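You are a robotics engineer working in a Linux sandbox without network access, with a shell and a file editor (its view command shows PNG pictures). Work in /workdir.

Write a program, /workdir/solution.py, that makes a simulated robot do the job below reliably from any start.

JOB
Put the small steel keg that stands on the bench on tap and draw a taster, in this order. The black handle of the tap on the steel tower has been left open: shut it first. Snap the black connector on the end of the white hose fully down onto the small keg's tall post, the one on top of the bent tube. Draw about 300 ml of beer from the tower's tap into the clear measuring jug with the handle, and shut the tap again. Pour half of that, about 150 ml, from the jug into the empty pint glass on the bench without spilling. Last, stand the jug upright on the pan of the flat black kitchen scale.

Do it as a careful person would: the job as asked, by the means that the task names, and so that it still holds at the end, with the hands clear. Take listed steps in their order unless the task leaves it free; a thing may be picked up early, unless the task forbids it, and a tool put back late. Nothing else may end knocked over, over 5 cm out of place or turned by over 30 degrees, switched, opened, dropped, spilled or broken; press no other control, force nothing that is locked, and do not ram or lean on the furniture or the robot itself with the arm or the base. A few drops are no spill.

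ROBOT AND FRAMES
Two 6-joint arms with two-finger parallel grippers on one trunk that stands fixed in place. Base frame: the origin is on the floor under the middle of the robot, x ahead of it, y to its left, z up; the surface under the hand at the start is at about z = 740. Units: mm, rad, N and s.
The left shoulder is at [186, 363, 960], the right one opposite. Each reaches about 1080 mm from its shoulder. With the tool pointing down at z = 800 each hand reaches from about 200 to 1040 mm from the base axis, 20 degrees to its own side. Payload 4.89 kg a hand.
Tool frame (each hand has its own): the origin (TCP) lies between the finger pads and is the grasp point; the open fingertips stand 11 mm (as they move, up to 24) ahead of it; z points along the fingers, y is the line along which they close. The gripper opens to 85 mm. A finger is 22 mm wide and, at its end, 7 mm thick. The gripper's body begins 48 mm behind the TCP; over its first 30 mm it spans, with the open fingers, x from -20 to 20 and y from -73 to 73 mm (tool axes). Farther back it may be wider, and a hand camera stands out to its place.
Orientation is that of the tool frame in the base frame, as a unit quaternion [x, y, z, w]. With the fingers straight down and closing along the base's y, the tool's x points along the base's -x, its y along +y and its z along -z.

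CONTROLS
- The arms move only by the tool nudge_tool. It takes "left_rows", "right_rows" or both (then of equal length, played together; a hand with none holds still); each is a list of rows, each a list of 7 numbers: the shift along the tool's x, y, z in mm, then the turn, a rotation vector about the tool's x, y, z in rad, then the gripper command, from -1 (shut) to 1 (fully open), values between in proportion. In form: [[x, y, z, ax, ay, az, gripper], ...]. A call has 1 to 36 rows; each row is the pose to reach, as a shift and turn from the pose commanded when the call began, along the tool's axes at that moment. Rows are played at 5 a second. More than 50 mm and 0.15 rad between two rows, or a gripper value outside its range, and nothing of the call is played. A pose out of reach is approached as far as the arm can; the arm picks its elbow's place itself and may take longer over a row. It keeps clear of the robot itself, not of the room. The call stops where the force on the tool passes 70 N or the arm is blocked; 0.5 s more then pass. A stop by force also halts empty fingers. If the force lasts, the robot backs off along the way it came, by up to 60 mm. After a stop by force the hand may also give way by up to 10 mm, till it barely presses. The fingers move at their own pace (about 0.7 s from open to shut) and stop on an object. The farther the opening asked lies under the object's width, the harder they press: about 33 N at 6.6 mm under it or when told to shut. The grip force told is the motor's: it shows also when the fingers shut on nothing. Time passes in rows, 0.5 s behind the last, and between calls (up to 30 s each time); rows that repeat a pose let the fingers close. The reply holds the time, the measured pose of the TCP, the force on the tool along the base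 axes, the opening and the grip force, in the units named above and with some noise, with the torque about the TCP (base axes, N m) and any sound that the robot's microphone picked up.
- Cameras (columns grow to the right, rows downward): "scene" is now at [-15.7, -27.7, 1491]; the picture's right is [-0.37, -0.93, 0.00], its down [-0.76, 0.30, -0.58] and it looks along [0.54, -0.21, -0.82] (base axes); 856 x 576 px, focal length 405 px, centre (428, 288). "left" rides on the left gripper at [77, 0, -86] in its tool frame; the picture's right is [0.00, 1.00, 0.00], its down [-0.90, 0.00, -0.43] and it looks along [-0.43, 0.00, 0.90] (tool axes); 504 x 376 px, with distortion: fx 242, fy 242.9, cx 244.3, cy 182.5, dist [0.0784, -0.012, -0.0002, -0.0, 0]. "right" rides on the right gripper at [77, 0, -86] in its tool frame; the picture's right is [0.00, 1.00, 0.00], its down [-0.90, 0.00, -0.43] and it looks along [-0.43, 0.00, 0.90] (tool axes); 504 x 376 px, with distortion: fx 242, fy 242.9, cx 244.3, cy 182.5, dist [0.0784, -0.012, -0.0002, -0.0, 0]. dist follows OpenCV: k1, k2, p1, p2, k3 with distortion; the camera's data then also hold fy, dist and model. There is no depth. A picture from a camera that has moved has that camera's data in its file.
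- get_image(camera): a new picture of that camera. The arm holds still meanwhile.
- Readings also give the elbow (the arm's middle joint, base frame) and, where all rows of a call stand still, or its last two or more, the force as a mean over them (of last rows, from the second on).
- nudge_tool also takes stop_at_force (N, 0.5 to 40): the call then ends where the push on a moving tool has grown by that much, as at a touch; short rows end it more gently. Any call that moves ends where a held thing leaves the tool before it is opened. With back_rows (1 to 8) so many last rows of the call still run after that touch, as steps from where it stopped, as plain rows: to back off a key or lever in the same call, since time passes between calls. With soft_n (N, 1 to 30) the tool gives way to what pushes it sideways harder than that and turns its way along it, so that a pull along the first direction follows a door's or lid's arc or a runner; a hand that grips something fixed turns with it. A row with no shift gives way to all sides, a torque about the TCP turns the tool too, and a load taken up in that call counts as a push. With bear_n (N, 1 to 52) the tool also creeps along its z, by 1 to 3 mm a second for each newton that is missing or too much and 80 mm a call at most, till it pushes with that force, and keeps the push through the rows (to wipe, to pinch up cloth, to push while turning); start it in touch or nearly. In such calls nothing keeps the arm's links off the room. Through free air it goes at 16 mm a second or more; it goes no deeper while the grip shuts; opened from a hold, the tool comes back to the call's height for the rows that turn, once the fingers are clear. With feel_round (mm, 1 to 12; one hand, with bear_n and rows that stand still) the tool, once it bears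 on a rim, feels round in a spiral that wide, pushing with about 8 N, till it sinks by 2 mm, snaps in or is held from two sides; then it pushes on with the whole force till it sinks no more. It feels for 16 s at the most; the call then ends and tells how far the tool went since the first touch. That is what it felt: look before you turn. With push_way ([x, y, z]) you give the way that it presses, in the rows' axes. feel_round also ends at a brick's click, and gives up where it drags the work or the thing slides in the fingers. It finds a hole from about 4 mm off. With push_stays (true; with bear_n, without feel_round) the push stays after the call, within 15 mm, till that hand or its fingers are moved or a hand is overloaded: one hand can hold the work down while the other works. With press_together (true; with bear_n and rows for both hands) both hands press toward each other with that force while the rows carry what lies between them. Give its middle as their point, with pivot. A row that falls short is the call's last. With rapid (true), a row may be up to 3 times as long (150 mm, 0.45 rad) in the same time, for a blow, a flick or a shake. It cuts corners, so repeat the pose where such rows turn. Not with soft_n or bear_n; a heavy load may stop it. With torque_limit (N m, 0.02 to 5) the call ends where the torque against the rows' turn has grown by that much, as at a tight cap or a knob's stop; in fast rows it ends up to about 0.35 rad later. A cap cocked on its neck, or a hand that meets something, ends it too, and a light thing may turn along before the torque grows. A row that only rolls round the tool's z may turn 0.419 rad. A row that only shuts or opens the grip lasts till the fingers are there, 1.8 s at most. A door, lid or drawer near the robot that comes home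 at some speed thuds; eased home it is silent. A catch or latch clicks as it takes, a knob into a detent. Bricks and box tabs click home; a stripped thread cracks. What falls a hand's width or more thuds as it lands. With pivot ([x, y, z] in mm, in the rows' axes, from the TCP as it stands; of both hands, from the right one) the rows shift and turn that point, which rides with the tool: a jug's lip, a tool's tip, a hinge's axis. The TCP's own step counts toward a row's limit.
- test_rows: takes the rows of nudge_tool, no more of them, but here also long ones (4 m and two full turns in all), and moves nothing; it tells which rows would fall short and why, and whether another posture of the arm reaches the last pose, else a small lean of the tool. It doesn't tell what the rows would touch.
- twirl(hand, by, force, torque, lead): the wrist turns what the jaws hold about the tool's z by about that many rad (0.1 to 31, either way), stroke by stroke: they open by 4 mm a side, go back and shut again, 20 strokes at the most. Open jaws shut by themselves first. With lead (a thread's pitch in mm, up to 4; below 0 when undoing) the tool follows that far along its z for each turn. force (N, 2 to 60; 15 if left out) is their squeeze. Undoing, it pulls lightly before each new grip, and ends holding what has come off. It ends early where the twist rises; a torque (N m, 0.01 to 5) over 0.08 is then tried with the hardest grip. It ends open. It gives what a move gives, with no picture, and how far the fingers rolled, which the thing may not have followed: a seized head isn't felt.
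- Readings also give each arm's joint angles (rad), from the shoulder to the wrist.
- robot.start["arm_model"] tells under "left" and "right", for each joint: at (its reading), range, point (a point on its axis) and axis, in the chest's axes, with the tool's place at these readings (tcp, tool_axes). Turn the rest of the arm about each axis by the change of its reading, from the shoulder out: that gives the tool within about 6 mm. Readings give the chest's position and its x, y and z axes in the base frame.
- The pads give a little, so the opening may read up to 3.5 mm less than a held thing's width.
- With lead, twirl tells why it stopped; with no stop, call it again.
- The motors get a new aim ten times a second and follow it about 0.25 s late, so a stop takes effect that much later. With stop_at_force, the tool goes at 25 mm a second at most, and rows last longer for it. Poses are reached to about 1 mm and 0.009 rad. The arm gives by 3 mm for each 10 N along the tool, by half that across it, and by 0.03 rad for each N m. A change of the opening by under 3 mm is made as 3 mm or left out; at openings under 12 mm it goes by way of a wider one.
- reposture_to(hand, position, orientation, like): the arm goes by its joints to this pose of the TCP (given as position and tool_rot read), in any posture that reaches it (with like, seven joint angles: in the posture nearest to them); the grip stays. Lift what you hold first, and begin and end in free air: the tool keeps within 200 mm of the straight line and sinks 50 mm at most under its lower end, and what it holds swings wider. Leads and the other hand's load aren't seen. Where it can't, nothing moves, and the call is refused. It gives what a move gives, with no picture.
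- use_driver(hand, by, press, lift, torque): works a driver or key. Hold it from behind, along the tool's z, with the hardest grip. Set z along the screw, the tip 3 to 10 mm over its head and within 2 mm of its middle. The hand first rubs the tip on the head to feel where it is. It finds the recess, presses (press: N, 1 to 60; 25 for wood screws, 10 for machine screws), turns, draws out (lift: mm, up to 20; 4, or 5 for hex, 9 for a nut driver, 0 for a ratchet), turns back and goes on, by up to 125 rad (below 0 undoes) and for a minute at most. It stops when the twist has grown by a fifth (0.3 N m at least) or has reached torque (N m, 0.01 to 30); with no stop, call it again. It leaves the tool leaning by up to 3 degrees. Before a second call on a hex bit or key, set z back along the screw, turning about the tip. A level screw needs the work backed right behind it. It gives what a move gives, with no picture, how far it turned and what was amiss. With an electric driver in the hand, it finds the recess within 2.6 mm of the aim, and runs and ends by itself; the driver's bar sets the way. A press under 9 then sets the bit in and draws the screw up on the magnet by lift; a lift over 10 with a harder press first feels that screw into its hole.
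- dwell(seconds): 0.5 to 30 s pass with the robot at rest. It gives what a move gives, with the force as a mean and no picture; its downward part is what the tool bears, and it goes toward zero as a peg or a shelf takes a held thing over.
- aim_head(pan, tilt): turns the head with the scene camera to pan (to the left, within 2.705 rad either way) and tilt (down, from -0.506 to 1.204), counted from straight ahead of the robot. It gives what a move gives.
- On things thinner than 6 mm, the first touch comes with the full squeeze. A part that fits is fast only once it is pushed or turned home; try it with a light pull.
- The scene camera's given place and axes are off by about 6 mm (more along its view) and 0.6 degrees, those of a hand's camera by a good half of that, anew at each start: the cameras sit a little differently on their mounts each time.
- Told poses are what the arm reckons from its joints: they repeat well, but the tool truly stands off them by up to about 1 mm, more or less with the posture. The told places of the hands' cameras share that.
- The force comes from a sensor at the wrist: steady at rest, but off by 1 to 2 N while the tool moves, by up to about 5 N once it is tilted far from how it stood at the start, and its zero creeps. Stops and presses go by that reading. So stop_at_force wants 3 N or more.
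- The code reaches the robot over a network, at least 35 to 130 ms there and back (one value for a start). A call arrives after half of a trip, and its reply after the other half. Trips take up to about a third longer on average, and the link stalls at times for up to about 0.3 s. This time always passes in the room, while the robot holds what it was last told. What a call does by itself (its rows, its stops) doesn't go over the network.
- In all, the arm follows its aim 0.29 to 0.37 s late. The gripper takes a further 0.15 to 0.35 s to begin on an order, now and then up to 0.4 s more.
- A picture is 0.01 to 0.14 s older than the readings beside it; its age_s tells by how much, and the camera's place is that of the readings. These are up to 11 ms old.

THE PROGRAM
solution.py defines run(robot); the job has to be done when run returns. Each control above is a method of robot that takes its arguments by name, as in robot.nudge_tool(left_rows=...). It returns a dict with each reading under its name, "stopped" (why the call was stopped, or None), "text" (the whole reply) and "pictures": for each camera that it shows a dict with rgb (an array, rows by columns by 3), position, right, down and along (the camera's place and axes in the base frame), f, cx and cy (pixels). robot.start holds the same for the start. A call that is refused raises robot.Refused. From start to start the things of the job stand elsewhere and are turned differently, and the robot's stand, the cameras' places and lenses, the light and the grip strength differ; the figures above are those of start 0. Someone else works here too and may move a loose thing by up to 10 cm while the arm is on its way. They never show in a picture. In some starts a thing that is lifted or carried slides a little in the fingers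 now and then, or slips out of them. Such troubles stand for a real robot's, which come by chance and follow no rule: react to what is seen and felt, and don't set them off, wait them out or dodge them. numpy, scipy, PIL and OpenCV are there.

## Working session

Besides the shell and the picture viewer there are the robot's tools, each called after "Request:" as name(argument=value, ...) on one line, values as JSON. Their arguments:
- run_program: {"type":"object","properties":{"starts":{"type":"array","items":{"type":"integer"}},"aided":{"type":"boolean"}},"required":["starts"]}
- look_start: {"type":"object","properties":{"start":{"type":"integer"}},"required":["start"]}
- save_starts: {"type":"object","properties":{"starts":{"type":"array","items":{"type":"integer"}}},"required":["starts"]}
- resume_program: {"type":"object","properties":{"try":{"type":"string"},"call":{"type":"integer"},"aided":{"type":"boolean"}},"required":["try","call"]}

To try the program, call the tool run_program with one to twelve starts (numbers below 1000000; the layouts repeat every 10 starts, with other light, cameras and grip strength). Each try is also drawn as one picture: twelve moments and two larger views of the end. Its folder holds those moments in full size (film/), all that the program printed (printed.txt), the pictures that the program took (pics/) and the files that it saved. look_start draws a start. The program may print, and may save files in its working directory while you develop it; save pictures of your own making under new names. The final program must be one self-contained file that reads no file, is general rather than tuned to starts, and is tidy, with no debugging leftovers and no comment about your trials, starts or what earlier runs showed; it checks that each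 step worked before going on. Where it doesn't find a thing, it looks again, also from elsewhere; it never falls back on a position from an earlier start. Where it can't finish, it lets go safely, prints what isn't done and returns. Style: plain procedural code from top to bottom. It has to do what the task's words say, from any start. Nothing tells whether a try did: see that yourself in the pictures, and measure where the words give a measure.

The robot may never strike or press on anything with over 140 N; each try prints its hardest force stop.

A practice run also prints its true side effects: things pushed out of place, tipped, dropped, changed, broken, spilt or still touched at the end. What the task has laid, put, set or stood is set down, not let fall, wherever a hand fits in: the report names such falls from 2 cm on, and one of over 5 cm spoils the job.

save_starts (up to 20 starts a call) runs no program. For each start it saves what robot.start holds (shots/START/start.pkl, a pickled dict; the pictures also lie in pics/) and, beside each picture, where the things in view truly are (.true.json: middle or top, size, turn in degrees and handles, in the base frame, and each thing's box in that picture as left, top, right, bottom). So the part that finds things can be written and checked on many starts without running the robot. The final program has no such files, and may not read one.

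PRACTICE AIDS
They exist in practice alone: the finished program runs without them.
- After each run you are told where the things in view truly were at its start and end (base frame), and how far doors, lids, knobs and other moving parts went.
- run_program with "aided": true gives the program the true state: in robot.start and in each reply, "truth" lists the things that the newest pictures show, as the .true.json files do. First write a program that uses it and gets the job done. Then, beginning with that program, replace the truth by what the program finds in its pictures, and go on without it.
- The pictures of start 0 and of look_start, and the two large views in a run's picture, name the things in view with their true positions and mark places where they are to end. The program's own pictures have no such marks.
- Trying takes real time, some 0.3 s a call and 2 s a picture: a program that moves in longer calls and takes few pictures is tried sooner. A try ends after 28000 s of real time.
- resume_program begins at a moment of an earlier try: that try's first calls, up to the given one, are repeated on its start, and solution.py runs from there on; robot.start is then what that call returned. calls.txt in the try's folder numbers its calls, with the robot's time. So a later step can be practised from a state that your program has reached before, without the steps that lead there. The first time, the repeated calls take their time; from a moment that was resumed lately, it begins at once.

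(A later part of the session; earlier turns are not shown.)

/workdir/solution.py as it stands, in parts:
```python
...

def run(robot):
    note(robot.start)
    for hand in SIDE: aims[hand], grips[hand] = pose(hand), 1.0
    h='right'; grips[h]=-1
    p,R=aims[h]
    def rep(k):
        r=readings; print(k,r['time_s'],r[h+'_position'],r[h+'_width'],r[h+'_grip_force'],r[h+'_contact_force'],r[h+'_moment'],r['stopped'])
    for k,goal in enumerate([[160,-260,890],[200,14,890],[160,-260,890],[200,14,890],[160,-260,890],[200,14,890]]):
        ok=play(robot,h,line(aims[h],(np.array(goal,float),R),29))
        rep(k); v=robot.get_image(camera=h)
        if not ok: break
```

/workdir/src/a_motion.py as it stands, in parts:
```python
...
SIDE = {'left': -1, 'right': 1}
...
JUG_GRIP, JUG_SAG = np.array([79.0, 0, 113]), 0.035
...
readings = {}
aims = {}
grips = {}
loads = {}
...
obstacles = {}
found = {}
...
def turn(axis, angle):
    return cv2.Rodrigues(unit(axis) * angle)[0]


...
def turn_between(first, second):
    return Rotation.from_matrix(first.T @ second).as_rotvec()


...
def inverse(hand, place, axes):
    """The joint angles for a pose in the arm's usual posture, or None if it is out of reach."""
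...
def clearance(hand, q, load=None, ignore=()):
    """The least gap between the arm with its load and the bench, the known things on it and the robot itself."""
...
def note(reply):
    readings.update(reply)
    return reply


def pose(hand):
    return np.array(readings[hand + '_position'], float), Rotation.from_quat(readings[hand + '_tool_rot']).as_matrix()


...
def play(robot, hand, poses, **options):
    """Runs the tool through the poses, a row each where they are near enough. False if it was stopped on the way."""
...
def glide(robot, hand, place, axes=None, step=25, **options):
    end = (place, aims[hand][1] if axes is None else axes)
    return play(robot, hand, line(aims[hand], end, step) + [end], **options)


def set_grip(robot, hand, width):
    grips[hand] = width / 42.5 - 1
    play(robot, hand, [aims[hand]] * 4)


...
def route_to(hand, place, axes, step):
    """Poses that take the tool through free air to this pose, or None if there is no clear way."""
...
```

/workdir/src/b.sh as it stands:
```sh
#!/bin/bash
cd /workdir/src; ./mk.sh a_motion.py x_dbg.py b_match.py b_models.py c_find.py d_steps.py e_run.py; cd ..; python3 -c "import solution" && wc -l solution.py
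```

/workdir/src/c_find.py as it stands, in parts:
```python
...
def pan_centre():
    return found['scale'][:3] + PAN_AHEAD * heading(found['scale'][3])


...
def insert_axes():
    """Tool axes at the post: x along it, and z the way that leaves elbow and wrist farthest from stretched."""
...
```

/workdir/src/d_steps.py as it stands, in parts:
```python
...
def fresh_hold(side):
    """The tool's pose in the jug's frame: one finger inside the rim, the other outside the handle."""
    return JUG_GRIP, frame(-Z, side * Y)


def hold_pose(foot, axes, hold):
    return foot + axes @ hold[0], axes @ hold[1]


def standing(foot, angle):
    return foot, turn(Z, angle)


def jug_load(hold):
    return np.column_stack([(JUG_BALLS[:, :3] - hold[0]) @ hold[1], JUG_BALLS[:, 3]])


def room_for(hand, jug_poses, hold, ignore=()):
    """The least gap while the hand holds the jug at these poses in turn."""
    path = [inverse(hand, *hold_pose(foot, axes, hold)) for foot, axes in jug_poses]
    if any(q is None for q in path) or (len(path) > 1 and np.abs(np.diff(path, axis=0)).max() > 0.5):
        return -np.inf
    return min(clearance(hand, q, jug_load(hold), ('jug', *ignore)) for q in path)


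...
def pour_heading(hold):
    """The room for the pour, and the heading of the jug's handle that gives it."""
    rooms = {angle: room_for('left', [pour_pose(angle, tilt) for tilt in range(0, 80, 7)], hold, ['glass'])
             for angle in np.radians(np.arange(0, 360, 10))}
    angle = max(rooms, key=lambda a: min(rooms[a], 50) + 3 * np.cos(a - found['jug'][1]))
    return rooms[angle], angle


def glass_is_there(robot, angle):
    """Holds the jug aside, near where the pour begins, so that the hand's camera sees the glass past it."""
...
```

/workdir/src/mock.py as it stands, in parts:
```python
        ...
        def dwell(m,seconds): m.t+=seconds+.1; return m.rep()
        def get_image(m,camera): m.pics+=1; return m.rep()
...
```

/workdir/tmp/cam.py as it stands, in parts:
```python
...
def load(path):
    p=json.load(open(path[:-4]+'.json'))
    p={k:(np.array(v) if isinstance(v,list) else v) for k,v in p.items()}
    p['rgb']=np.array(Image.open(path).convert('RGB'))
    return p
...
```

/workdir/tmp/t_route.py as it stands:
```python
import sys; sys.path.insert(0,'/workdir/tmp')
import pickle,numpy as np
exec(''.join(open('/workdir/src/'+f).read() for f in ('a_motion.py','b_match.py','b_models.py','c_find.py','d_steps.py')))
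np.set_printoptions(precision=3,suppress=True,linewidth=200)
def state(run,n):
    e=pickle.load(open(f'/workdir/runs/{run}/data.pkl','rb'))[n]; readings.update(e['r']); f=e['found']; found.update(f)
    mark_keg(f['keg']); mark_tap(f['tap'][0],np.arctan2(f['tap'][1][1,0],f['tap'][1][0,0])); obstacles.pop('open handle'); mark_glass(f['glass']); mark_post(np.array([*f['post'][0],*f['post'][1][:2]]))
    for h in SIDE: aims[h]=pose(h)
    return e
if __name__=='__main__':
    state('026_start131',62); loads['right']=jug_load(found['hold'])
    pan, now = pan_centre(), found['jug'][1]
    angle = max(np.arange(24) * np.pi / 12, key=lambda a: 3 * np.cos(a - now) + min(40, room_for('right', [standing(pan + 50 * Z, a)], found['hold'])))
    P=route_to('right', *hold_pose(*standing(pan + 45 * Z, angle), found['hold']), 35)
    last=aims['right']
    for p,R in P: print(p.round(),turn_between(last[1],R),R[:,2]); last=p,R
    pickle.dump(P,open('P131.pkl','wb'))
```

```bash
cd /workdir/tmp; cat > t_route2.py <<'E'
from t_route import *
state('026_start131',62)
tip,axis=found['post']; across=insert_axes()[:,1]
hose = tip + 80 * across * np.cos(found['grip'][5])
obstacles['post'][1:] = [(*(tip + 20 * axis)[:2], 25, 0, tip[2] + 45), (*hose[:2], 55, 0, tip[2] + 30)]
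place,axes=hold_pose(*standing(*found['jug']), fresh_hold(found['side'])); aims['right']=place+24*Z,axes
f=np.array([1.36,0.16,-0.81,0,-0.01,0]); sag = turn(Y, (f[4] - JUG_SAG) / 2); grip,ax=fresh_hold(found['side'])
found['hold']=grip - sag.T @ f[:3], sag.T @ ax; loads['right']=jug_load(found['hold'])
pan, now = pan_centre(), found['jug'][1]
angle = max(np.arange(24) * np.pi / 12, key=lambda a: 3 * np.cos(a - now) + min(40, room_for('right', [standing(pan + 50 * Z, a)], found['hold'])))
P=route_to('right', *hold_pose(*standing(pan + 45 * Z, angle), found['hold']), 35)
last=aims['right']
for p,R in P: print(p.round(),turn_between(last[1],R),inverse('right',p,R),round(clearance('right',inverse('right',p,R),loads['right']))); last=p,R
pickle.dump(P,open('P131.pkl','wb'))
print(readings['right_joint angles'])
E
python3 t_route2.py
```

```text
[176.  -9. 884.] [ 0. -0.  0.] [ 0.975  0.025  2.266  2.291  1.571 -0.757] 21
[153. -34. 889.] [-0. -0. -0.] [ 0.989 -0.059  2.333  2.275  1.571 -0.743] 25
[131. -59. 890.] [ 0. -0.  0.] [ 1.003 -0.143  2.401  2.258  1.571 -0.729] 19
[110. -85. 889.] [-0. -0. -0.] [ 1.017 -0.227  2.468  2.241  1.571 -0.715] 12
[  89. -110.  884.] [-0. -0.  0.] [ 1.032 -0.311  2.536  2.225  1.571 -0.701] 13
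[  70. -135.  877.] [-0. -0. -0.] [ 1.046 -0.395  2.603  2.208  1.571 -0.687] 14
[ 104. -142.  881.] [-0.    -0.001  0.011] [ 0.918 -0.422  2.605  2.184  1.57  -0.804] 17
[ 135. -153.  884.] [ 0.    -0.002  0.011] [ 0.789 -0.448  2.606  2.16   1.568 -0.921] 21
[ 165. -167.  887.] [ 0.001 -0.001  0.011] [ 0.661 -0.475  2.607  2.136  1.567 -1.038] 24
[ 192. -185.  891.] [ 0.001 -0.001  0.011] [ 0.533 -0.501  2.609  2.112  1.566 -1.156] 28
[ 217. -205.  894.] [ 0.001 -0.001  0.011] [ 0.405 -0.528  2.61   2.087  1.565 -1.273] 27
[ 239. -228.  897.] [ 0.002 -0.001  0.011] [ 0.277 -0.554  2.612  2.063  1.564 -1.39 ] 32
[ 257. -253.  899.] [ 0.002 -0.001  0.011] [ 0.149 -0.58   2.613  2.039  1.563 -1.508] 35
[ 272. -279.  902.] [ 0.002 -0.     0.011] [ 0.021 -0.607  2.614  2.015  1.562 -1.625] 40
[ 283. -307.  905.] [0.002 0.    0.011] [-0.107 -0.633  2.616  1.991  1.56  -1.742] 42
[ 291. -335.  907.] [0.002 0.001 0.011] [-0.235 -0.66   2.617  1.967  1.559 -1.86 ] 45
[ 296. -363.  909.] [0.002 0.001 0.011] [-0.363 -0.686  2.618  1.943  1.558 -1.977] 48
[ 297. -391.  911.] [0.002 0.001 0.011] [-0.491 -0.713  2.62   1.919  1.557 -2.094] 50
[ 294. -418.  913.] [0.002 0.002 0.011] [-0.62  -0.739  2.621  1.894  1.556 -2.212] 52
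[ 289. -445.  915.] [0.002 0.002 0.011] [-0.748 -0.766  2.623  1.87   1.555 -2.329] 54
[ 281. -469.  917.] [0.002 0.003 0.011] [-0.876 -0.792  2.624  1.846  1.554 -2.446] 44
[0.958, 0.108, 0.0, 2.199, 2.307, 1.567, -0.777]
```

```bash
cd /workdir; python3 - <<'E'
import pickle,numpy as np
P=pickle.load(open('tmp/P131.pkl','rb'))
s='''
P=%r
def run(robot):
    note(robot.start)
    for hand in SIDE: aims[hand], grips[hand] = pose(hand), 1.0
    h='right'; grips[h]=-1
    def rep(k):
        r=readings; print(k,r['time_s'],r[h+'_position'],r[h+'_width'],r[h+'_grip_force'],r[h+'_contact_force'],r[h+'_moment'],r[h+'_joint angles'],r['stopped'])
    Q=[(np.array(p),np.array(R)) for p,R in P]
    ok=play(robot,h,Q[:6]); rep(0); robot.get_image(camera=h); robot.get_image(camera='scene')
    ok=play(robot,h,Q[6:11]); rep(1); robot.get_image(camera=h)
    for k in range(3):
        if ok: ok=play(robot,h,Q[9::-1][:9]); rep(2)
        if ok: ok=play(robot,h,Q[2:11]); rep(3)
'''%[(p.round(2).tolist(),R.round(6).tolist()) for p,R in P[:12]]
open('solution.py','w').write(open('src/a_motion.py').read()+s)
E
cd tmp; cat > t_route3.py <<'E'
from t_route import *
state('026_start133',63)
place,axes=hold_pose(*standing(*found['jug']), fresh_hold(found['side'])); aims['left']=place+24*Z,axes
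f=np.array([1.39,0.05,1.12,0,-0.04,0]); sag = turn(Y, (f[4] - JUG_SAG) / 2); grip,ax=fresh_hold(found['side'])
found['hold']=grip - sag.T @ f[:3], sag.T @ ax; loads['left']=jug_load(found['hold'])
room,angle=pour_heading(found['hold']); print(room,np.degrees(angle))
def carry(robot,hand,P):
    last=aims[hand]
    for p,R in P: print(p.round(),turn_between(last[1],R),inverse(hand,p,R),round(clearance(hand,inverse(hand,p,R),loads[hand]))); last=p,R
glass_is_there(None,angle)
E
python3 t_route3.py
```

```text
18.80409679321312 300.0Traceback (most recent call last):
  File "/workdir/tmp/t_route3.py", line 10, in <module>
    glass_is_there(None,angle)
    ~~~~~~~~~~~~~~^^^^^^^^^^^^
  File "<string>", line 1407, in glass_is_there
  File "<string>", line 1259, in carry
  File "<string>", line 172, in play
KeyError: 'left'
```

Request:
resume_program(try="026_start131", call=247)

```text
start 131: the program ran to its end; ended at 474 s after 5 calls; force stops 0; side effects: jug tipped; spilled 8 ml or g; jug is still touched; something was spilt; picture: runs/029_start131/film.png
truly, at the start (base frame, mm): tap handle middle [788.0, 150.0, 1074.0], turned to 32.0 degrees (shut 0.0, open 32.0); small keg beer post middle [480.0, -70.0, 1194.0], turned to 0.0 degrees (shut 0.0, open 180.0); measuring jug middle [295.0, 171.0, 812.0], turned -3.0 degrees; pint glass middle [437.0, 501.0, 815.0], turned 180.0 degrees; kitchen scale pan top [358.0, -470.0, 758.0], turned -90.0 degrees; small keg gas post middle [516.0, -32.0, 1081.0], turned to 0.0 degrees (shut 0.0, open 180.0); small keg clamp swing bolt middle [507.0, -91.0, 1057.0], turned to 0.1 degrees (shut 0.0, open 95.0); small keg clamp middle [492.0, -45.0, 1057.0], turned -98.0 degrees; small keg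 clamp wing nut middle [538.0, -96.0, 1057.0], turned to 4.8 degrees (shut 0.0, open 2520.0); small keg clamp jaw middle [530.0, -48.0, 1057.0], turned to -0.2 degrees (shut 0.0, open 115.0); small keg cap middle [508.0, -45.0, 983.0], turned 0.0 degrees
truly, at the end (base frame, mm): tap handle middle [820.0, 150.0, 1083.0], turned to 0.0 degrees (shut 0.0, open 32.0); small keg beer post middle [480.0, -70.0, 1194.0], turned to 0.0 degrees (shut 0.0, open 180.0); measuring jug middle [233.0, -126.0, 821.0], turned 128.0 degrees; pint glass middle [437.0, 501.0, 815.0], turned 180.0 degrees; small keg middle [509.0, -45.0, 898.0], turned 0.0 degrees; kitchen scale middle [340.0, -470.0, 749.0], turned -90.0 degrees; small keg cap middle [508.0, -45.0, 983.0], turned 0.0 degrees; small keg clamp middle [492.0, -45.0, 1057.0], turned -98.0 degrees; small keg clamp swing bolt middle [507.0, -91.0, 1057.0], turned to 0.2 degrees (shut 0.0, open 95.0); small keg clamp wing nut middle [538.0, -96.0, 1057.0], turned to 6.5 degrees (shut 0.0, open 2520.0); small keg clamp jaw middle [530.0, -48.0, 1057.0], turned to -0.2 degrees (shut 0.0, open 115.0); small keg gas post middle [516.0, -32.0, 1081.0], turned to 0.0 degrees (shut 0.0, open 180.0); spare clamp jaw middle [505.0, -427.0, 749.0], turned to -0.1 degrees (shut 0.0, open 115.0); beer line middle [606.0, -84.0, 910.0]
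truly, parts that move: tap handle turns from 0 (shut) to 32 (open) degrees: 32 at the start, 0 to 32 on the way, 0 at the end; small keg beer post turns from 0 (shut) to 180 (open) degrees: 0 at the start, 0 to 0 on the way, 0 at the end; small keg gas post turns from 0 (shut) to 180 (open) degrees: 0 at the start, 0 to 0 on the way, 0 at the end; small keg clamp swing bolt turns from 0 (shut) to 95 (open) degrees: 0.1 at the start, 0.1 to 0.2 on the way, 0.2 at the end; small keg clamp wing nut turns from 0 (shut) to 2520 (open) degrees: 4.8 at the start, 4.8 to 6.5 on the way, 6.5 at the end; small keg clamp jaw turns from 0 (shut) to 115 (open) degrees: -0.2 at the start, -0.2 to -0.2 on the way, -0.2 at the end; black beer disconnect collar slides from 0 (shut) to 4 (open) mm: -0 at the start, -0 to -0 on the way, -0 at the end; kitchen scale tare button slides from 0 (shut) to 2 (open) mm: -0 at the start, -0 to -0 on the way, -0 at the end
0 472.9 [75.3, -133.7, 886.9] 43.9 25.2 [-0.3, -2.5, 3.1] [-0.03, -0.17, -0.17] [1.072, -0.438, 0.0, 2.618, 2.251, 1.614, -0.639] stopped in row 6 (right hand): the held thing left the tool; the commanded pose is now the measured one
1 474.4 [171.4, -170.3, 884.6] 0.0 22.7 [-0.6, -0.6, -1.2] [-0.01, -0.06, -0.01] [0.627, -0.464, 0.0, 2.606, 2.131, 1.559, -1.077] stopped in row 4 (right hand): the held thing left the tool; the commanded pose is now the measured one
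```

```bash
cd /workdir/runs/029_start131; ls pics; python3 -c "
import cv2,numpy as np,glob
f=sorted(glob.glob('pics/*.png')); print(f)
a=[cv2.imread(x) for x in f[-3:]]
a=[cv2.resize(x,None,fx=450/x.shape[0],fy=450/x.shape[0]) for x in a]
cv2.imwrite('/workdir/tmp/v.png',np.hstack(a))"
```

```text
286_right.json
286_right.png
287_scene.json
287_scene.png
289_right.json
289_right.png
['pics/286_right.png', 'pics/287_scene.png', 'pics/289_right.png']
```

View /workdir/tmp/v.png

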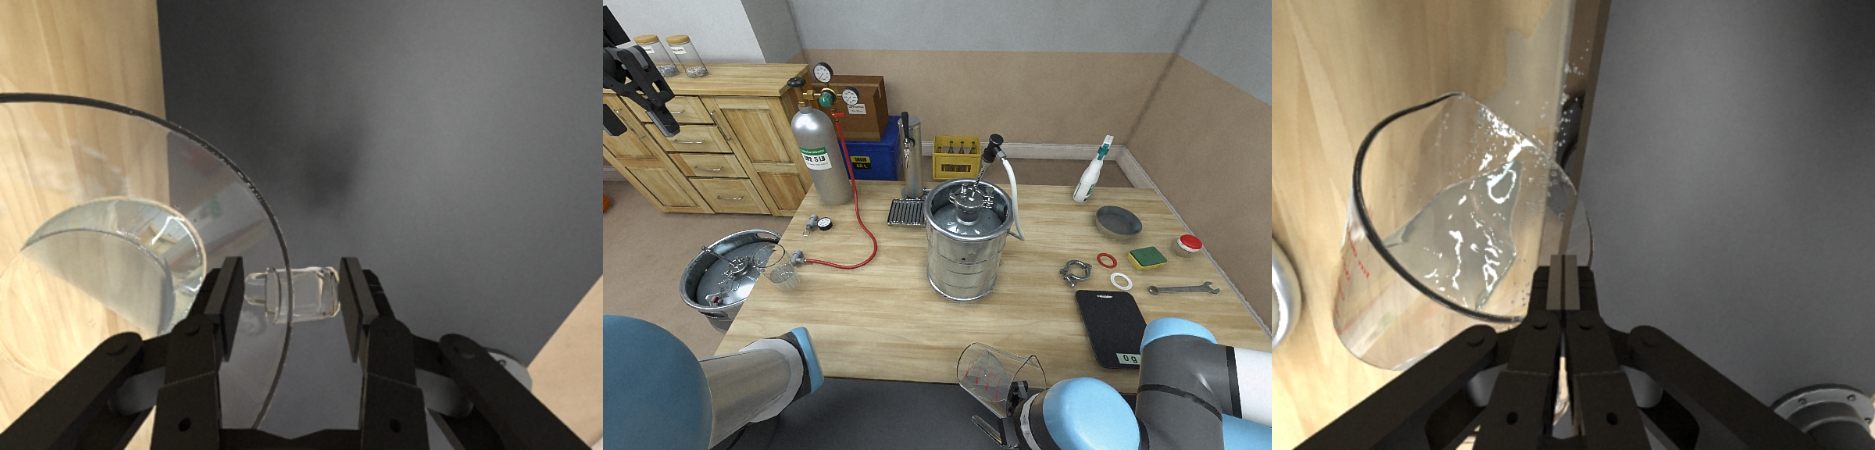

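```bash
cd /workdir; python3 - <<'E'
import pickle,numpy as np
P=pickle.load(open('tmp/P131.pkl','rb'))
s='''
P=%r
def run(robot):
    note(robot.start)
    for hand in SIDE: aims[hand], grips[hand] = pose(hand), 1.0
    h='right'; grips[h]=-1
    def rep(k):
        r=readings; print(k,r['time_s'],r[h+'_position'],r[h+'_width'],r[h+'_grip_force'],r[h+'_contact_force'],r[h+'_moment'],r[h+'_joint angles'],r['stopped'],r['text'].split('\\n')[0][:150])
    Q=[(np.array(p),np.array(R)) for p,R in P]
    for k in range(8):
        ok=play(robot,h,Q[k:k+1]); rep(k); robot.get_image(camera=h)
        if readings['stopped']: break
'''%[(p.round(2).tolist(),R.round(6).tolist()) for p,R in P[:12]]
open('solution.py','w').write(open('src/a_motion.py').read()+s)
E
cd tmp; sed -i 's/^def carry(robot,hand,P):/def carry_(robot,hand,P):/; s/^glass_is_there(None,angle)/import t_route; t_route.carry=carry_; glass_is_there(None,angle)/' t_route3.py; python3 t_route3.py
```

```text
18.80409679321312 300.0
[610. 194. 903.] [-0. -0.  0.] [ 0.162  0.36   1.784  2.144  1.571 -0.375] 37
[610. 194. 930.] [0. 0. 0.] [ 0.162  0.327  1.752  2.079  1.571 -0.375] 37
[608. 194. 957.] [0. 0. 0.] [ 0.162  0.294  1.719  2.013  1.571 -0.375] 41
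[612. 189. 967.] [-0.001  0.002  0.11 ] [ 0.171  0.298  1.685  1.982  1.572 -0.475] 41
[616. 183. 977.] [-0.     0.002  0.11 ] [ 0.18   0.303  1.65   1.95   1.573 -0.576] 40
[620. 177. 987.] [-0.     0.002  0.11 ] [ 0.189  0.308  1.615  1.919  1.575 -0.676] 41
[623. 172. 998.] [-0.     0.002  0.11 ] [ 0.198  0.312  1.581  1.887  1.576 -0.777] 42
[ 626.  166. 1008.] [0.    0.002 0.11 ] [ 0.207  0.317  1.546  1.856  1.577 -0.878] 43
[ 628.  160. 1019.] [0.    0.002 0.11 ] [ 0.216  0.322  1.511  1.824  1.579 -0.978] 47
[ 630.  154. 1029.] [0.    0.002 0.11 ] [ 0.225  0.326  1.477  1.793  1.58  -1.079] 53
[ 632.  149. 1040.] [0.001 0.002 0.11 ] [ 0.234  0.331  1.442  1.761  1.581 -1.179] 56
[ 633.  143. 1051.] [0.001 0.002 0.11 ] [ 0.243  0.336  1.407  1.73   1.582 -1.28 ] 57
[ 634.  137. 1062.] [0.001 0.002 0.11 ] [ 0.251  0.34   1.373  1.698  1.584 -1.381] 59
[ 634.  132. 1073.] [0.001 0.002 0.11 ] [ 0.26   0.345  1.338  1.666  1.585 -1.481] 62
[ 635.  126. 1083.] [0.001 0.002 0.11 ] [ 0.269  0.35   1.303  1.635  1.586 -1.582] 66
[ 634.  121. 1094.] [0.001 0.001 0.11 ] [ 0.278  0.354  1.268  1.603  1.588 -1.682] 68
[ 633.  116. 1105.] [0.002 0.001 0.11 ] [ 0.287  0.359  1.234  1.572  1.589 -1.783] 66
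[ 632.  110. 1116.] [0.002 0.001 0.11 ] [ 0.296  0.364  1.199  1.54   1.59  -1.884] 58
[ 631.  105. 1127.] [0.002 0.001 0.11 ] [ 0.305  0.368  1.164  1.509  1.592 -1.984] 51
[ 629.  100. 1138.] [0.002 0.001 0.11 ] [ 0.314  0.373  1.13   1.477  1.593 -2.085] 44
[ 627.   95. 1149.] [0.002 0.001 0.11 ] [ 0.323  0.378  1.095  1.446  1.594 -2.185] 38
[ 624.   90. 1160.] [0.002 0.    0.11 ] [ 0.332  0.382  1.06   1.414  1.595 -2.286] 34
```

Request:
resume_program(try="026_start131", call=247)

```text
start 131: the program ran to its end; ended at 481 s after 16 calls; force stops 0; side effects: jug tipped; spilled 128 ml or g; something was spilt; picture: runs/030_start131/film.png
truly, at the start (base frame, mm): tap handle middle [788.0, 150.0, 1074.0], turned to 32.0 degrees (shut 0.0, open 32.0); small keg beer post middle [480.0, -70.0, 1194.0], turned to 0.0 degrees (shut 0.0, open 180.0); measuring jug middle [295.0, 171.0, 812.0], turned -3.0 degrees; pint glass middle [437.0, 501.0, 815.0], turned 180.0 degrees; kitchen scale pan top [358.0, -470.0, 758.0], turned -90.0 degrees; small keg gas post middle [516.0, -32.0, 1081.0], turned to 0.0 degrees (shut 0.0, open 180.0); small keg clamp swing bolt middle [507.0, -91.0, 1057.0], turned to 0.1 degrees (shut 0.0, open 95.0); small keg clamp middle [492.0, -45.0, 1057.0], turned -98.0 degrees; small keg clamp wing nut middle [538.0, -96.0, 1057.0], turned to 4.8 degrees (shut 0.0, open 2520.0); small keg clamp jaw middle [530.0, -48.0, 1057.0], turned to -0.2 degrees (shut 0.0, open 115.0); small keg cap middle [508.0, -45.0, 983.0], turned 0.0 degrees
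truly, at the end (base frame, mm): tap handle middle [820.0, 150.0, 1083.0], turned to 0.0 degrees (shut 0.0, open 32.0); small keg beer post middle [480.0, -70.0, 1194.0], turned to 0.0 degrees (shut 0.0, open 180.0); measuring jug middle [216.0, -112.0, 818.0], turned 147.0 degrees; pint glass middle [437.0, 501.0, 815.0], turned 180.0 degrees; kitchen scale pan top [358.0, -470.0, 758.0], turned -90.0 degrees; small keg middle [509.0, -45.0, 898.0], turned 0.0 degrees; kitchen scale middle [340.0, -470.0, 749.0], turned -90.0 degrees; small keg cap middle [508.0, -45.0, 983.0], turned 0.0 degrees; small keg clamp middle [492.0, -45.0, 1057.0], turned -98.0 degrees; small keg clamp swing bolt middle [507.0, -91.0, 1057.0], turned to 0.2 degrees (shut 0.0, open 95.0); spare clamp wing nut middle [476.0, -388.0, 750.0], turned to 42.2 degrees (shut 0.0, open 2520.0); small keg clamp wing nut middle [538.0, -96.0, 1057.0], turned to 6.5 degrees (shut 0.0, open 2520.0); small keg clamp jaw middle [530.0, -48.0, 1057.0], turned to -0.2 degrees (shut 0.0, open 115.0); small keg gas post middle [516.0, -32.0, 1081.0], turned to 0.0 degrees (shut 0.0, open 180.0)
truly, parts that move: tap handle turns from 0 (shut) to 32 (open) degrees: 32 at the start, 0 to 32 on the way, 0 at the end; small keg beer post turns from 0 (shut) to 180 (open) degrees: 0 at the start, 0 to 0 on the way, 0 at the end; small keg gas post turns from 0 (shut) to 180 (open) degrees: 0 at the start, 0 to 0 on the way, 0 at the end; small keg clamp swing bolt turns from 0 (shut) to 95 (open) degrees: 0.1 at the start, 0.1 to 0.2 on the way, 0.2 at the end; small keg clamp wing nut turns from 0 (shut) to 2520 (open) degrees: 4.8 at the start, 4.8 to 6.5 on the way, 6.5 at the end; small keg clamp jaw turns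 from 0 (shut) to 115 (open) degrees: -0.2 at the start, -0.2 to -0.2 on the way, -0.2 at the end; black beer disconnect collar slides from 0 (shut) to 4 (open) mm: -0 at the start, -0 to -0 on the way, -0 at the end; kitchen scale tare button slides from 0 (shut) to 2 (open) mm: -0 at the start, -0 to -0 on the way, -0 at the end
0 471.0 [176.3, -8.9, 884.0] 49.0 34.2 [0.2, 0.3, -4.4] [-0.08, 0.25, 0.0] [0.976, 0.026, 0.0, 2.265, 2.29, 1.571, -0.761] None time_s: 471.0
1 471.9 [154.0, -33.8, 888.4] 49.0 34.4 [1.2, 0.1, -4.2] [-0.06, 0.34, -0.01] [0.99, -0.058, 0.0, 2.332, 2.274, 1.574, -0.744] None time_s: 471.9
2 472.9 [133.9, -57.8, 890.0] 49.0 34.2 [10.2, 5.1, -5.0] [0.33, -0.67, 0.03] [1.016, -0.145, 0.0, 2.412, 2.299, 1.595, -0.717] None time_s: 472.9
3 474.9 [114.5, -83.4, 889.4] 52.4 36.2 [14.7, 3.7, -3.4] [0.25, -1.17, -0.31] [1.035, -0.229, 0.0, 2.48, 2.29, 1.609, -0.684] None time_s: 474.9
4 475.8 [93.3, -109.4, 886.5] 54.1 35.6 [12.0, 2.2, 0.1] [0.23, -0.82, -0.48] [1.049, -0.321, 0.0, 2.546, 2.26, 1.602, -0.667] None time_s: 475.8
5 478.1 [75.1, -133.0, 884.3] 47.6 35.0 [13.3, 1.7, 11.7] [0.81, -1.64, -0.57] [1.07, -0.422, 0.0, 2.615, 2.253, 1.611, -0.642] None time_s: 478.1
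6 479.7 [103.6, -142.7, 883.6] 43.9 33.2 [-0.2, -3.0, 5.5] [0.17, 0.1, -0.06] [0.909, -0.44, 0.0, 2.606, 2.173, 1.562, -0.81] None time_s: 479.7
7 481.3 [135.2, -152.9, 884.1] 0.0 2.0 [-0.3, 0.3, -1.2] [-0.03, -0.04, 0.01] [0.791, -0.449, 0.0, 2.606, 2.161, 1.571, -0.923] stopped in row 1 (right hand): the held thing left the tool; the commanded pose is now the measured one time_s: 481.3
```

```bash
cd /workdir/tmp; sed -i "s/^    last=aims\[hand\]/    last=aims[hand]; pickle.dump(P,open('P133.pkl','wb'))/" t_route3.py; python3 t_route3.py >/dev/null; cd ..; python3 - <<'E'
import pickle,numpy as np
P=pickle.load(open('tmp/P133.pkl','rb'))
s='''
P=%r
def run(robot):
    note(robot.start)
    for hand in SIDE: aims[hand], grips[hand] = pose(hand), 1.0
    h='left'; grips[h]=-1
    def rep(k):
        r=readings; print(k,r['time_s'],r[h+'_position'],r[h+'_width'],r[h+'_grip_force'],r[h+'_contact_force'],r[h+'_moment'],r['stopped'])
    Q=[(np.array(p),np.array(R)) for p,R in P]
    for k in range(0,14,2):
        ok=play(robot,h,Q[k:k+2]); rep(k); robot.get_image(camera=h)
        if readings['stopped']: break
'''%[(p.round(2).tolist(),R.round(6).tolist()) for p,R in P]
open('solution.py','w').write(open('src/a_motion.py').read()+s)
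E
```

```text
(no output)
```

Request:
resume_program(try="026_start133", call=243)

```text
start 133: the program ran to its end; ended at 470 s after 14 calls; force stops 0; side effects: jug is still touched; picture: runs/031_start133/film.png
truly, at the start (base frame, mm): tap handle middle [888.0, 100.0, 1074.0], turned to 32.0 degrees (shut 0.0, open 32.0); small keg beer post middle [580.0, -120.0, 1194.0], turned to 0.0 degrees (shut 0.0, open 180.0); measuring jug middle [363.0, 298.0, 812.0], turned 36.0 degrees; pint glass middle [709.0, 122.0, 815.0], turned -29.0 degrees; kitchen scale pan top [458.0, -520.0, 758.0], turned -90.0 degrees; small keg clamp middle [592.0, -95.0, 1057.0], turned -98.0 degrees; small keg gas post middle [616.0, -82.0, 1081.0], turned to 0.0 degrees (shut 0.0, open 180.0); small keg clamp swing bolt middle [607.0, -141.0, 1057.0], turned to 0.1 degrees (shut 0.0, open 95.0); small keg clamp jaw middle [630.0, -98.0, 1057.0], turned to -0.2 degrees (shut 0.0, open 115.0); small keg clamp wing nut middle [638.0, -146.0, 1057.0], turned to 4.8 degrees (shut 0.0, open 2520.0); small keg cap middle [608.0, -95.0, 983.0], turned 0.0 degrees
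truly, at the end (base frame, mm): tap handle middle [920.0, 100.0, 1083.0], turned to 0.0 degrees (shut 0.0, open 32.0); small keg beer post middle [580.0, -120.0, 1194.0], turned to 0.0 degrees (shut 0.0, open 180.0); measuring jug middle [575.0, 143.0, 1012.0], turned -11.0 degrees; pint glass middle [709.0, 122.0, 815.0], turned -29.0 degrees; kitchen scale pan top [458.0, -520.0, 758.0], turned -90.0 degrees; small keg gas post middle [616.0, -82.0, 1081.0], turned to 0.0 degrees (shut 0.0, open 180.0); small keg clamp middle [592.0, -95.0, 1057.0], turned -98.0 degrees; small keg clamp jaw middle [630.0, -98.0, 1057.0], turned to -0.2 degrees (shut 0.0, open 115.0); small keg cap middle [608.0, -95.0, 983.0], turned 0.0 degrees; small keg clamp swing bolt middle [607.0, -141.0, 1057.0], turned to 0.2 degrees (shut 0.0, open 95.0); small keg clamp wing nut middle [637.0, -146.0, 1057.0], turned to 5.6 degrees (shut 0.0, open 2520.0); black beer disconnect collar middle [579.0, -121.0, 1200.0], slid to -0.0 (shut 0.0, open 4.0); small keg middle [609.0, -95.0, 898.0], turned 0.0 degrees; black beer disconnect middle [561.0, -127.0, 1213.0], turned -169.0 degrees; beer line middle [704.0, -126.0, 912.0]; red gas hose middle [798.0, 303.0, 813.0]
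truly, parts that move: tap handle turns from 0 (shut) to 32 (open) degrees: 32 at the start, -0 to 32 on the way, 0 at the end; small keg beer post turns from 0 (shut) to 180 (open) degrees: 0 at the start, 0 to 0 on the way, 0 at the end; small keg gas post turns from 0 (shut) to 180 (open) degrees: 0 at the start, 0 to 0 on the way, 0 at the end; small keg clamp swing bolt turns from 0 (shut) to 95 (open) degrees: 0.1 at the start, 0.1 to 0.2 on the way, 0.2 at the end; small keg clamp jaw turns from 0 (shut) to 115 (open) degrees: -0.2 at the start, -0.2 to -0.2 on the way, -0.2 at the end; small keg clamp wing nut turns from 0 (shut) to 2520 (open) degrees: 4.8 at the start, 4.8 to 5.6 on the way, 5.6 at the end; grey gas disconnect collar slides from 0 (shut) to 4 (open) mm: -0 at the start, -0 to -0 on the way, -0 at the end; bleeder pull ring slides from 0 (shut) to 5 (open) mm: -0 at the start, -0 to -0 on the way, -0 at the end
0 460.9 [609.7, 194.4, 929.2] 48.8 37.0 [0.2, -0.8, -4.3] [0.4, -0.15, -0.01] None
2 462.2 [612.2, 188.9, 967.6] 48.8 37.0 [0.1, -0.3, -4.3] [0.27, -0.18, -0.02] None
4 463.7 [619.8, 177.7, 987.1] 48.8 36.7 [0.0, 0.0, -4.2] [0.21, -0.22, -0.02] None
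6 465.8 [625.7, 166.1, 1008.4] 48.4 36.8 [-0.1, -0.8, -3.9] [0.19, -0.28, 0.0] None
8 467.1 [630.2, 154.5, 1029.7] 48.4 38.3 [-0.2, 0.2, -4.6] [0.04, -0.32, -0.02] None
10 468.5 [633.7, 144.0, 1050.7] 48.4 38.7 [-0.4, -0.7, -4.4] [0.1, -0.38, -0.03] None
12 469.8 [634.0, 132.6, 1072.7] 48.4 38.4 [-0.1, -0.3, -4.4] [-0.01, -0.33, -0.01] None
```

View /workdir/runs/030_start131/film.png

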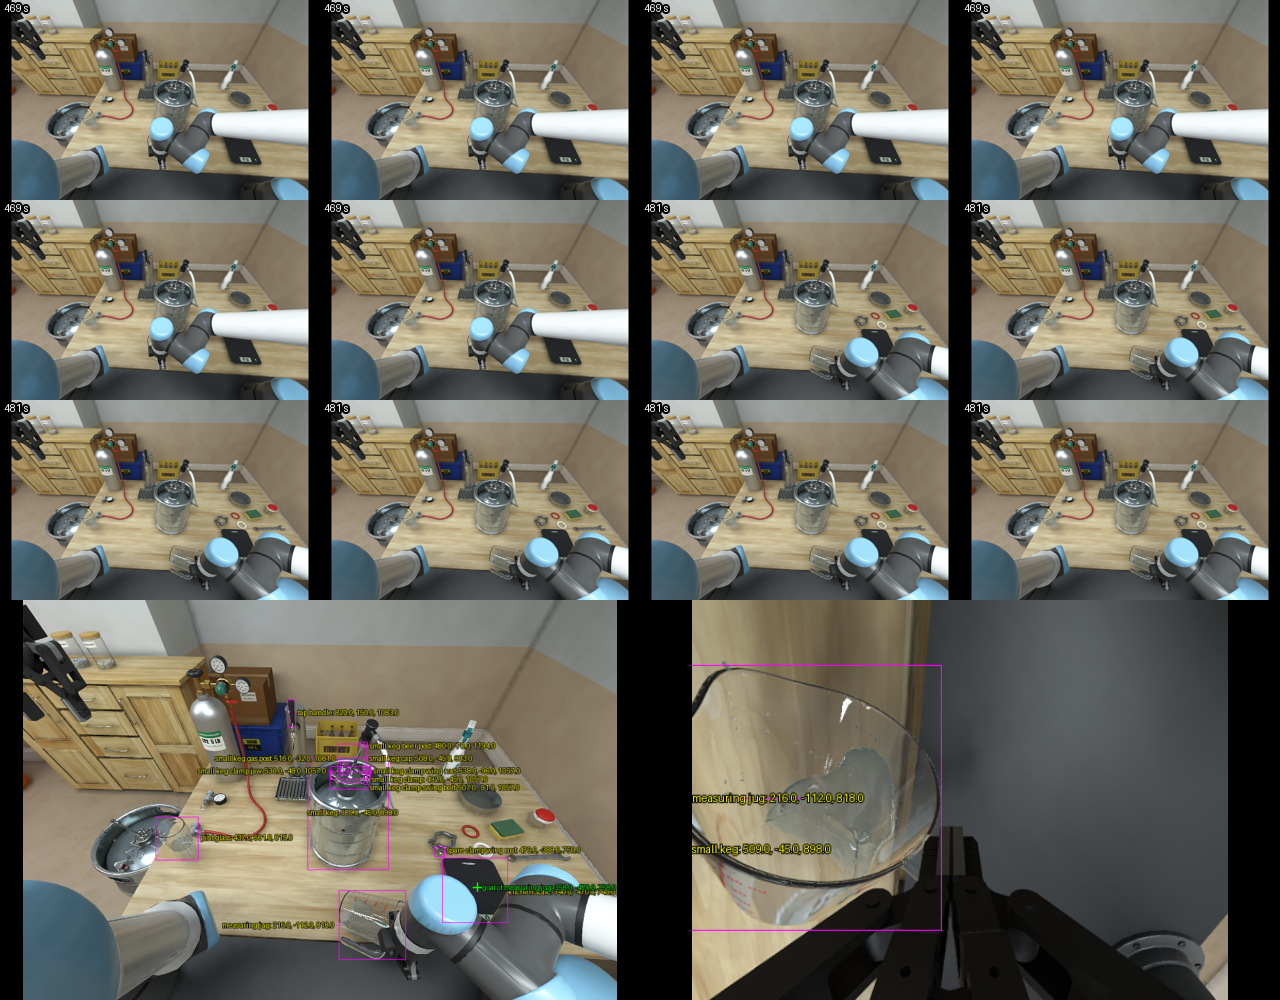

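```bash
cd /workdir/runs/031_start133; python3 -c "
import cv2,numpy as np,glob
f=sorted(glob.glob('pics/*.png')); print(f)
a=[cv2.imread(x)[100:,:380] for x in f[-7:]]; a.append(a[0]*0)
cv2.imwrite('/workdir/tmp/v.png',np.vstack([np.hstack(a[:4]),np.hstack(a[4:])]))
import json
for x in f[-7:]:
    try:
        t=json.load(open(x.replace('.png','.true.json'))); T=t['things'] if isinstance(t,dict) else t
        print([ (q['centre'],q['tilt']) for q in T if q['name']=='measuring jug'])
    except Exception as e: print(e)
"; cd ../026_start133;  python3 - <<'E'
import pickle
D=pickle.load(open('data.pkl','rb'))
for x in D:
    if x['tag']=='jughand':
        t=x['truth'].get('measuring jug'); print(x['r']['time_s'],x['r']['left_position'],t and (t['centre'],t['tilt'],t['foot_top_z'],round(x['r']['left_position'][2]-t['centre'][2]-40.5)))
E
```

```text
['pics/280_left.png', 'pics/282_left.png', 'pics/284_left.png', 'pics/287_left.png', 'pics/289_left.png', 'pics/291_left.png', 'pics/293_left.png']
[Errno 2] No such file or directory: 'pics/280_left.true.json'
[Errno 2] No such file or directory: 'pics/282_left.true.json'
[Errno 2] No such file or directory: 'pics/284_left.true.json'
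[Errno 2] No such file or directory: 'pics/287_left.true.json'
[Errno 2] No such file or directory: 'pics/289_left.true.json'
[Errno 2] No such file or directory: 'pics/291_left.true.json'
[Errno 2] No such file or directory: 'pics/293_left.true.json'
323.9 [411.7, 334.8, 876.9] ([363.0, 298.0, 836.0], 0, [762.0, 909.0], 0)
330.4 [570.8, 431.3, 1049.0] ([556.0, 371.0, 1008.0], 0, [935.0, 1081.0], 0)
333.5 [750.1, 251.3, 915.5] ([790.0, 204.0, 876.0], 0, [802.0, 949.0], -1)
335.6 [813.6, 174.9, 892.6] ([854.0, 128.0, 853.0], 0, [780.0, 926.0], -1)
404.2 [811.0, 177.4, 894.7] ([851.0, 131.0, 852.0], 2, [777.0, 927.0], 2)
407.8 [748.9, 249.2, 894.5] ([789.0, 203.0, 852.0], 2, [777.0, 927.0], 2)
412.0 [725.1, 319.0, 985.9] ([701.0, 264.0, 938.0], 4, [860.0, 1016.0], 7)
415.1 [679.5, 265.1, 1077.7] ([620.0, 265.0, 1030.0], 3, [953.0, 1107.0], 7)
418.2 [620.7, 95.3, 1159.7] ([589.0, 146.0, 1108.0], 4, [1030.0, 1186.0], 11)
426.2 [594.4, 199.1, 898.8] ([577.0, 139.0, 844.0], 0, [772.0, 917.0], 14)
458.0 [607.5, 194.9, 876.8] ([577.0, 143.0, 834.0], 2, [759.0, 910.0], 2)
```

View /workdir/tmp/v.png

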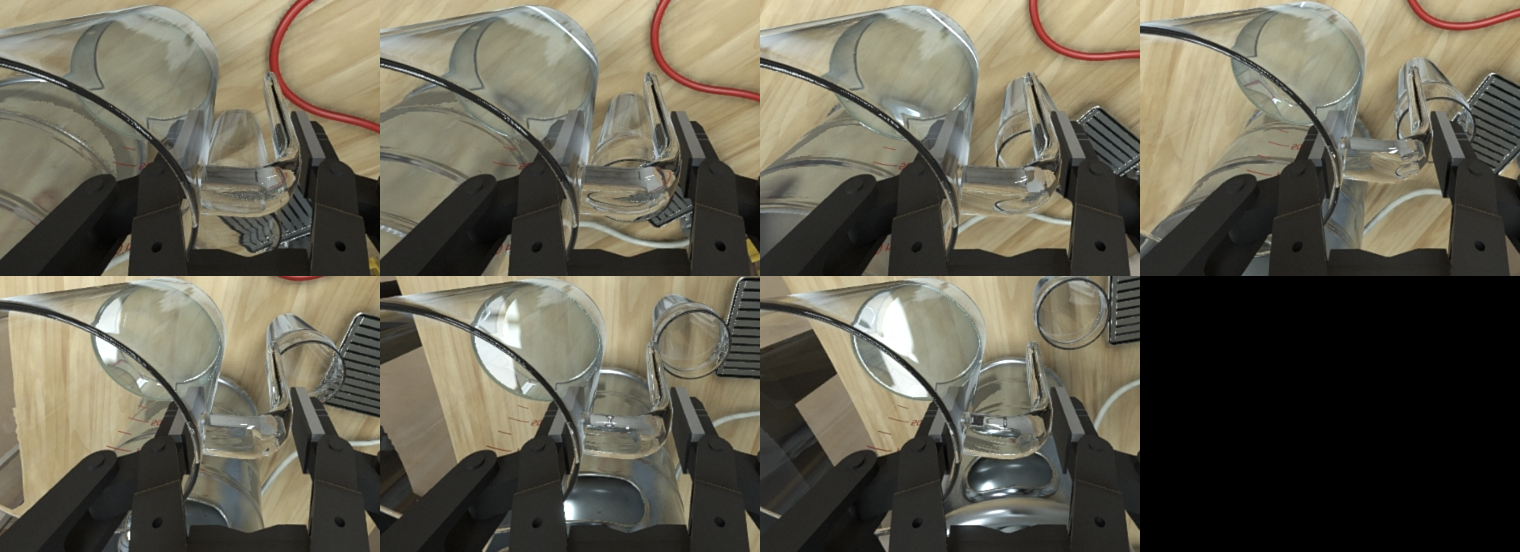

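```bash
cd /workdir; awk '$2>447 && $2<466' runs/026_start133/calls.txt; python3 - <<'E'
import pickle,numpy as np
P=pickle.load(open('tmp/P133.pkl','rb'))
s='''
P=%r
def run(robot):
    note(robot.start)
    for hand in SIDE: aims[hand], grips[hand] = pose(hand), 1.0
    h='left'; grips[h]=0.75
    def rep(k):
        r=readings; T=robot.get_image(camera=h)['truth']; T=T['things'] if isinstance(T,dict) else T
        t=[q for q in T if q['name']=='measuring jug']
        print(k,r['time_s'],r[h+'_position'],r[h+'_width'],r[h+'_grip_force'],r[h+'_contact_force'],t and (round(r[h+'_position'][2]-t[0]['centre'][2]+72.5),t[0]['tilt']),(r['stopped'] or '')[:50])
    Q=[(np.array(p)-12*Z,np.array(R)) for p,R in P]
    p=aims[h][0]
    glide(robot,h,p-12*Z,step=3,stop_at_force=5); rep('down')
    set_grip(robot,h,0); rep('shut')
    glide(robot,h,p+12*Z,step=10); rep('lift'); note(robot.dwell(seconds=1))
    for k in range(4):
        for leg in (Q[:11],Q[11:],Q[:10:-1],Q[10::-1]):
            play(robot,h,leg); rep(k)
            if readings['stopped']: return
'''%[(p.round(2).tolist(),R.round(6).tolist()) for p,R in P]
open('solution.py','w').write(open('src/a_motion.py').read()+s)
E
```

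```text
235 447.8 s dwell
236 448.0 s get_image
237 449.4 s nudge_tool
238 451.1 s dwell
239 454.4 s nudge_tool
240 456.6 s nudge_tool
241 458.0 s nudge_tool
242 458.1 s get_image
243 459.8 s dwell
244 462.9 s nudge_tool
245 464.8 s nudge_tool
```

Request:
resume_program(try="026_start133", call=239, aided=true)

```text
start 133: the program ran to its end; ended at 465 s after 9 calls; force stops 0; side effects: jug tipped; spilled 273 ml or g; jug was dropped, not set down; something was spilt; picture: runs/032_start133/film.png
truly, at the start (base frame, mm): tap handle middle [888.0, 100.0, 1074.0], turned to 32.0 degrees (shut 0.0, open 32.0); small keg beer post middle [580.0, -120.0, 1194.0], turned to 0.0 degrees (shut 0.0, open 180.0); measuring jug middle [363.0, 298.0, 812.0], turned 36.0 degrees; pint glass middle [709.0, 122.0, 815.0], turned -29.0 degrees; kitchen scale pan top [458.0, -520.0, 758.0], turned -90.0 degrees; small keg clamp middle [592.0, -95.0, 1057.0], turned -98.0 degrees; small keg gas post middle [616.0, -82.0, 1081.0], turned to 0.0 degrees (shut 0.0, open 180.0); small keg clamp swing bolt middle [607.0, -141.0, 1057.0], turned to 0.1 degrees (shut 0.0, open 95.0); small keg clamp jaw middle [630.0, -98.0, 1057.0], turned to -0.2 degrees (shut 0.0, open 115.0); small keg clamp wing nut middle [638.0, -146.0, 1057.0], turned to 4.8 degrees (shut 0.0, open 2520.0); small keg cap middle [608.0, -95.0, 983.0], turned 0.0 degrees
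truly, at the end (base frame, mm): tap handle middle [920.0, 100.0, 1083.0], turned to 0.0 degrees (shut 0.0, open 32.0); small keg beer post middle [580.0, -120.0, 1194.0], turned to 0.0 degrees (shut 0.0, open 180.0); measuring jug middle [567.0, 238.0, 804.0], turned -22.0 degrees; pint glass middle [709.0, 122.0, 815.0], turned -29.0 degrees; kitchen scale pan top [458.0, -520.0, 758.0], turned -90.0 degrees; small keg gas post middle [616.0, -82.0, 1081.0], turned to 0.0 degrees (shut 0.0, open 180.0); small keg clamp middle [592.0, -95.0, 1057.0], turned -98.0 degrees; small keg clamp jaw middle [630.0, -98.0, 1057.0], turned to -0.2 degrees (shut 0.0, open 115.0); small keg cap middle [608.0, -95.0, 983.0], turned 0.0 degrees; small keg middle [609.0, -95.0, 898.0], turned 0.0 degrees; small keg clamp swing bolt middle [607.0, -141.0, 1057.0], turned to 0.2 degrees (shut 0.0, open 95.0); small keg clamp wing nut middle [637.0, -146.0, 1057.0], turned to 5.6 degrees (shut 0.0, open 2520.0); beer line middle [704.0, -126.0, 912.0]; red gas hose middle [798.0, 303.0, 813.0]; black beer disconnect collar middle [579.0, -121.0, 1200.0], slid to -0.0 (shut 0.0, open 4.0); black beer disconnect middle [561.0, -127.0, 1213.0], turned -169.0 degrees
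truly, parts that move: tap handle turns from 0 (shut) to 32 (open) degrees: 32 at the start, -0 to 32 on the way, 0 at the end; small keg beer post turns from 0 (shut) to 180 (open) degrees: 0 at the start, 0 to 0 on the way, 0 at the end; small keg gas post turns from 0 (shut) to 180 (open) degrees: 0 at the start, 0 to 0 on the way, 0 at the end; small keg clamp swing bolt turns from 0 (shut) to 95 (open) degrees: 0.1 at the start, 0.1 to 0.2 on the way, 0.2 at the end; small keg clamp jaw turns from 0 (shut) to 115 (open) degrees: -0.2 at the start, -0.2 to -0.2 on the way, -0.2 at the end; small keg clamp wing nut turns from 0 (shut) to 2520 (open) degrees: 4.8 at the start, 4.8 to 5.6 on the way, 5.6 at the end; grey gas disconnect collar slides from 0 (shut) to 4 (open) mm: -0 at the start, -0 to -0 on the way, -0 at the end; bleeder pull ring slides from 0 (shut) to 5 (open) mm: -0 at the start, -0 to -0 on the way, -0 at the end
down 456.4 [607.6, 193.7, 840.3] 75.2 0.0 [0.1, -0.9, 0.8] (101, 0) 
shut 458.8 [607.8, 194.0, 841.0] 52.8 37.7 [-0.4, -1.8, 0.9] (100, 1) 
lift 460.4 [607.7, 194.5, 864.7] 52.8 38.0 [0.3, -0.8, -4.2] (100, 1) 
0 465.1 [631.2, 149.7, 1027.0] 26.4 1.7 [0.5, -0.2, 0.4] (296, 83) stopped in row 11 (left hand): the held thing left
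```

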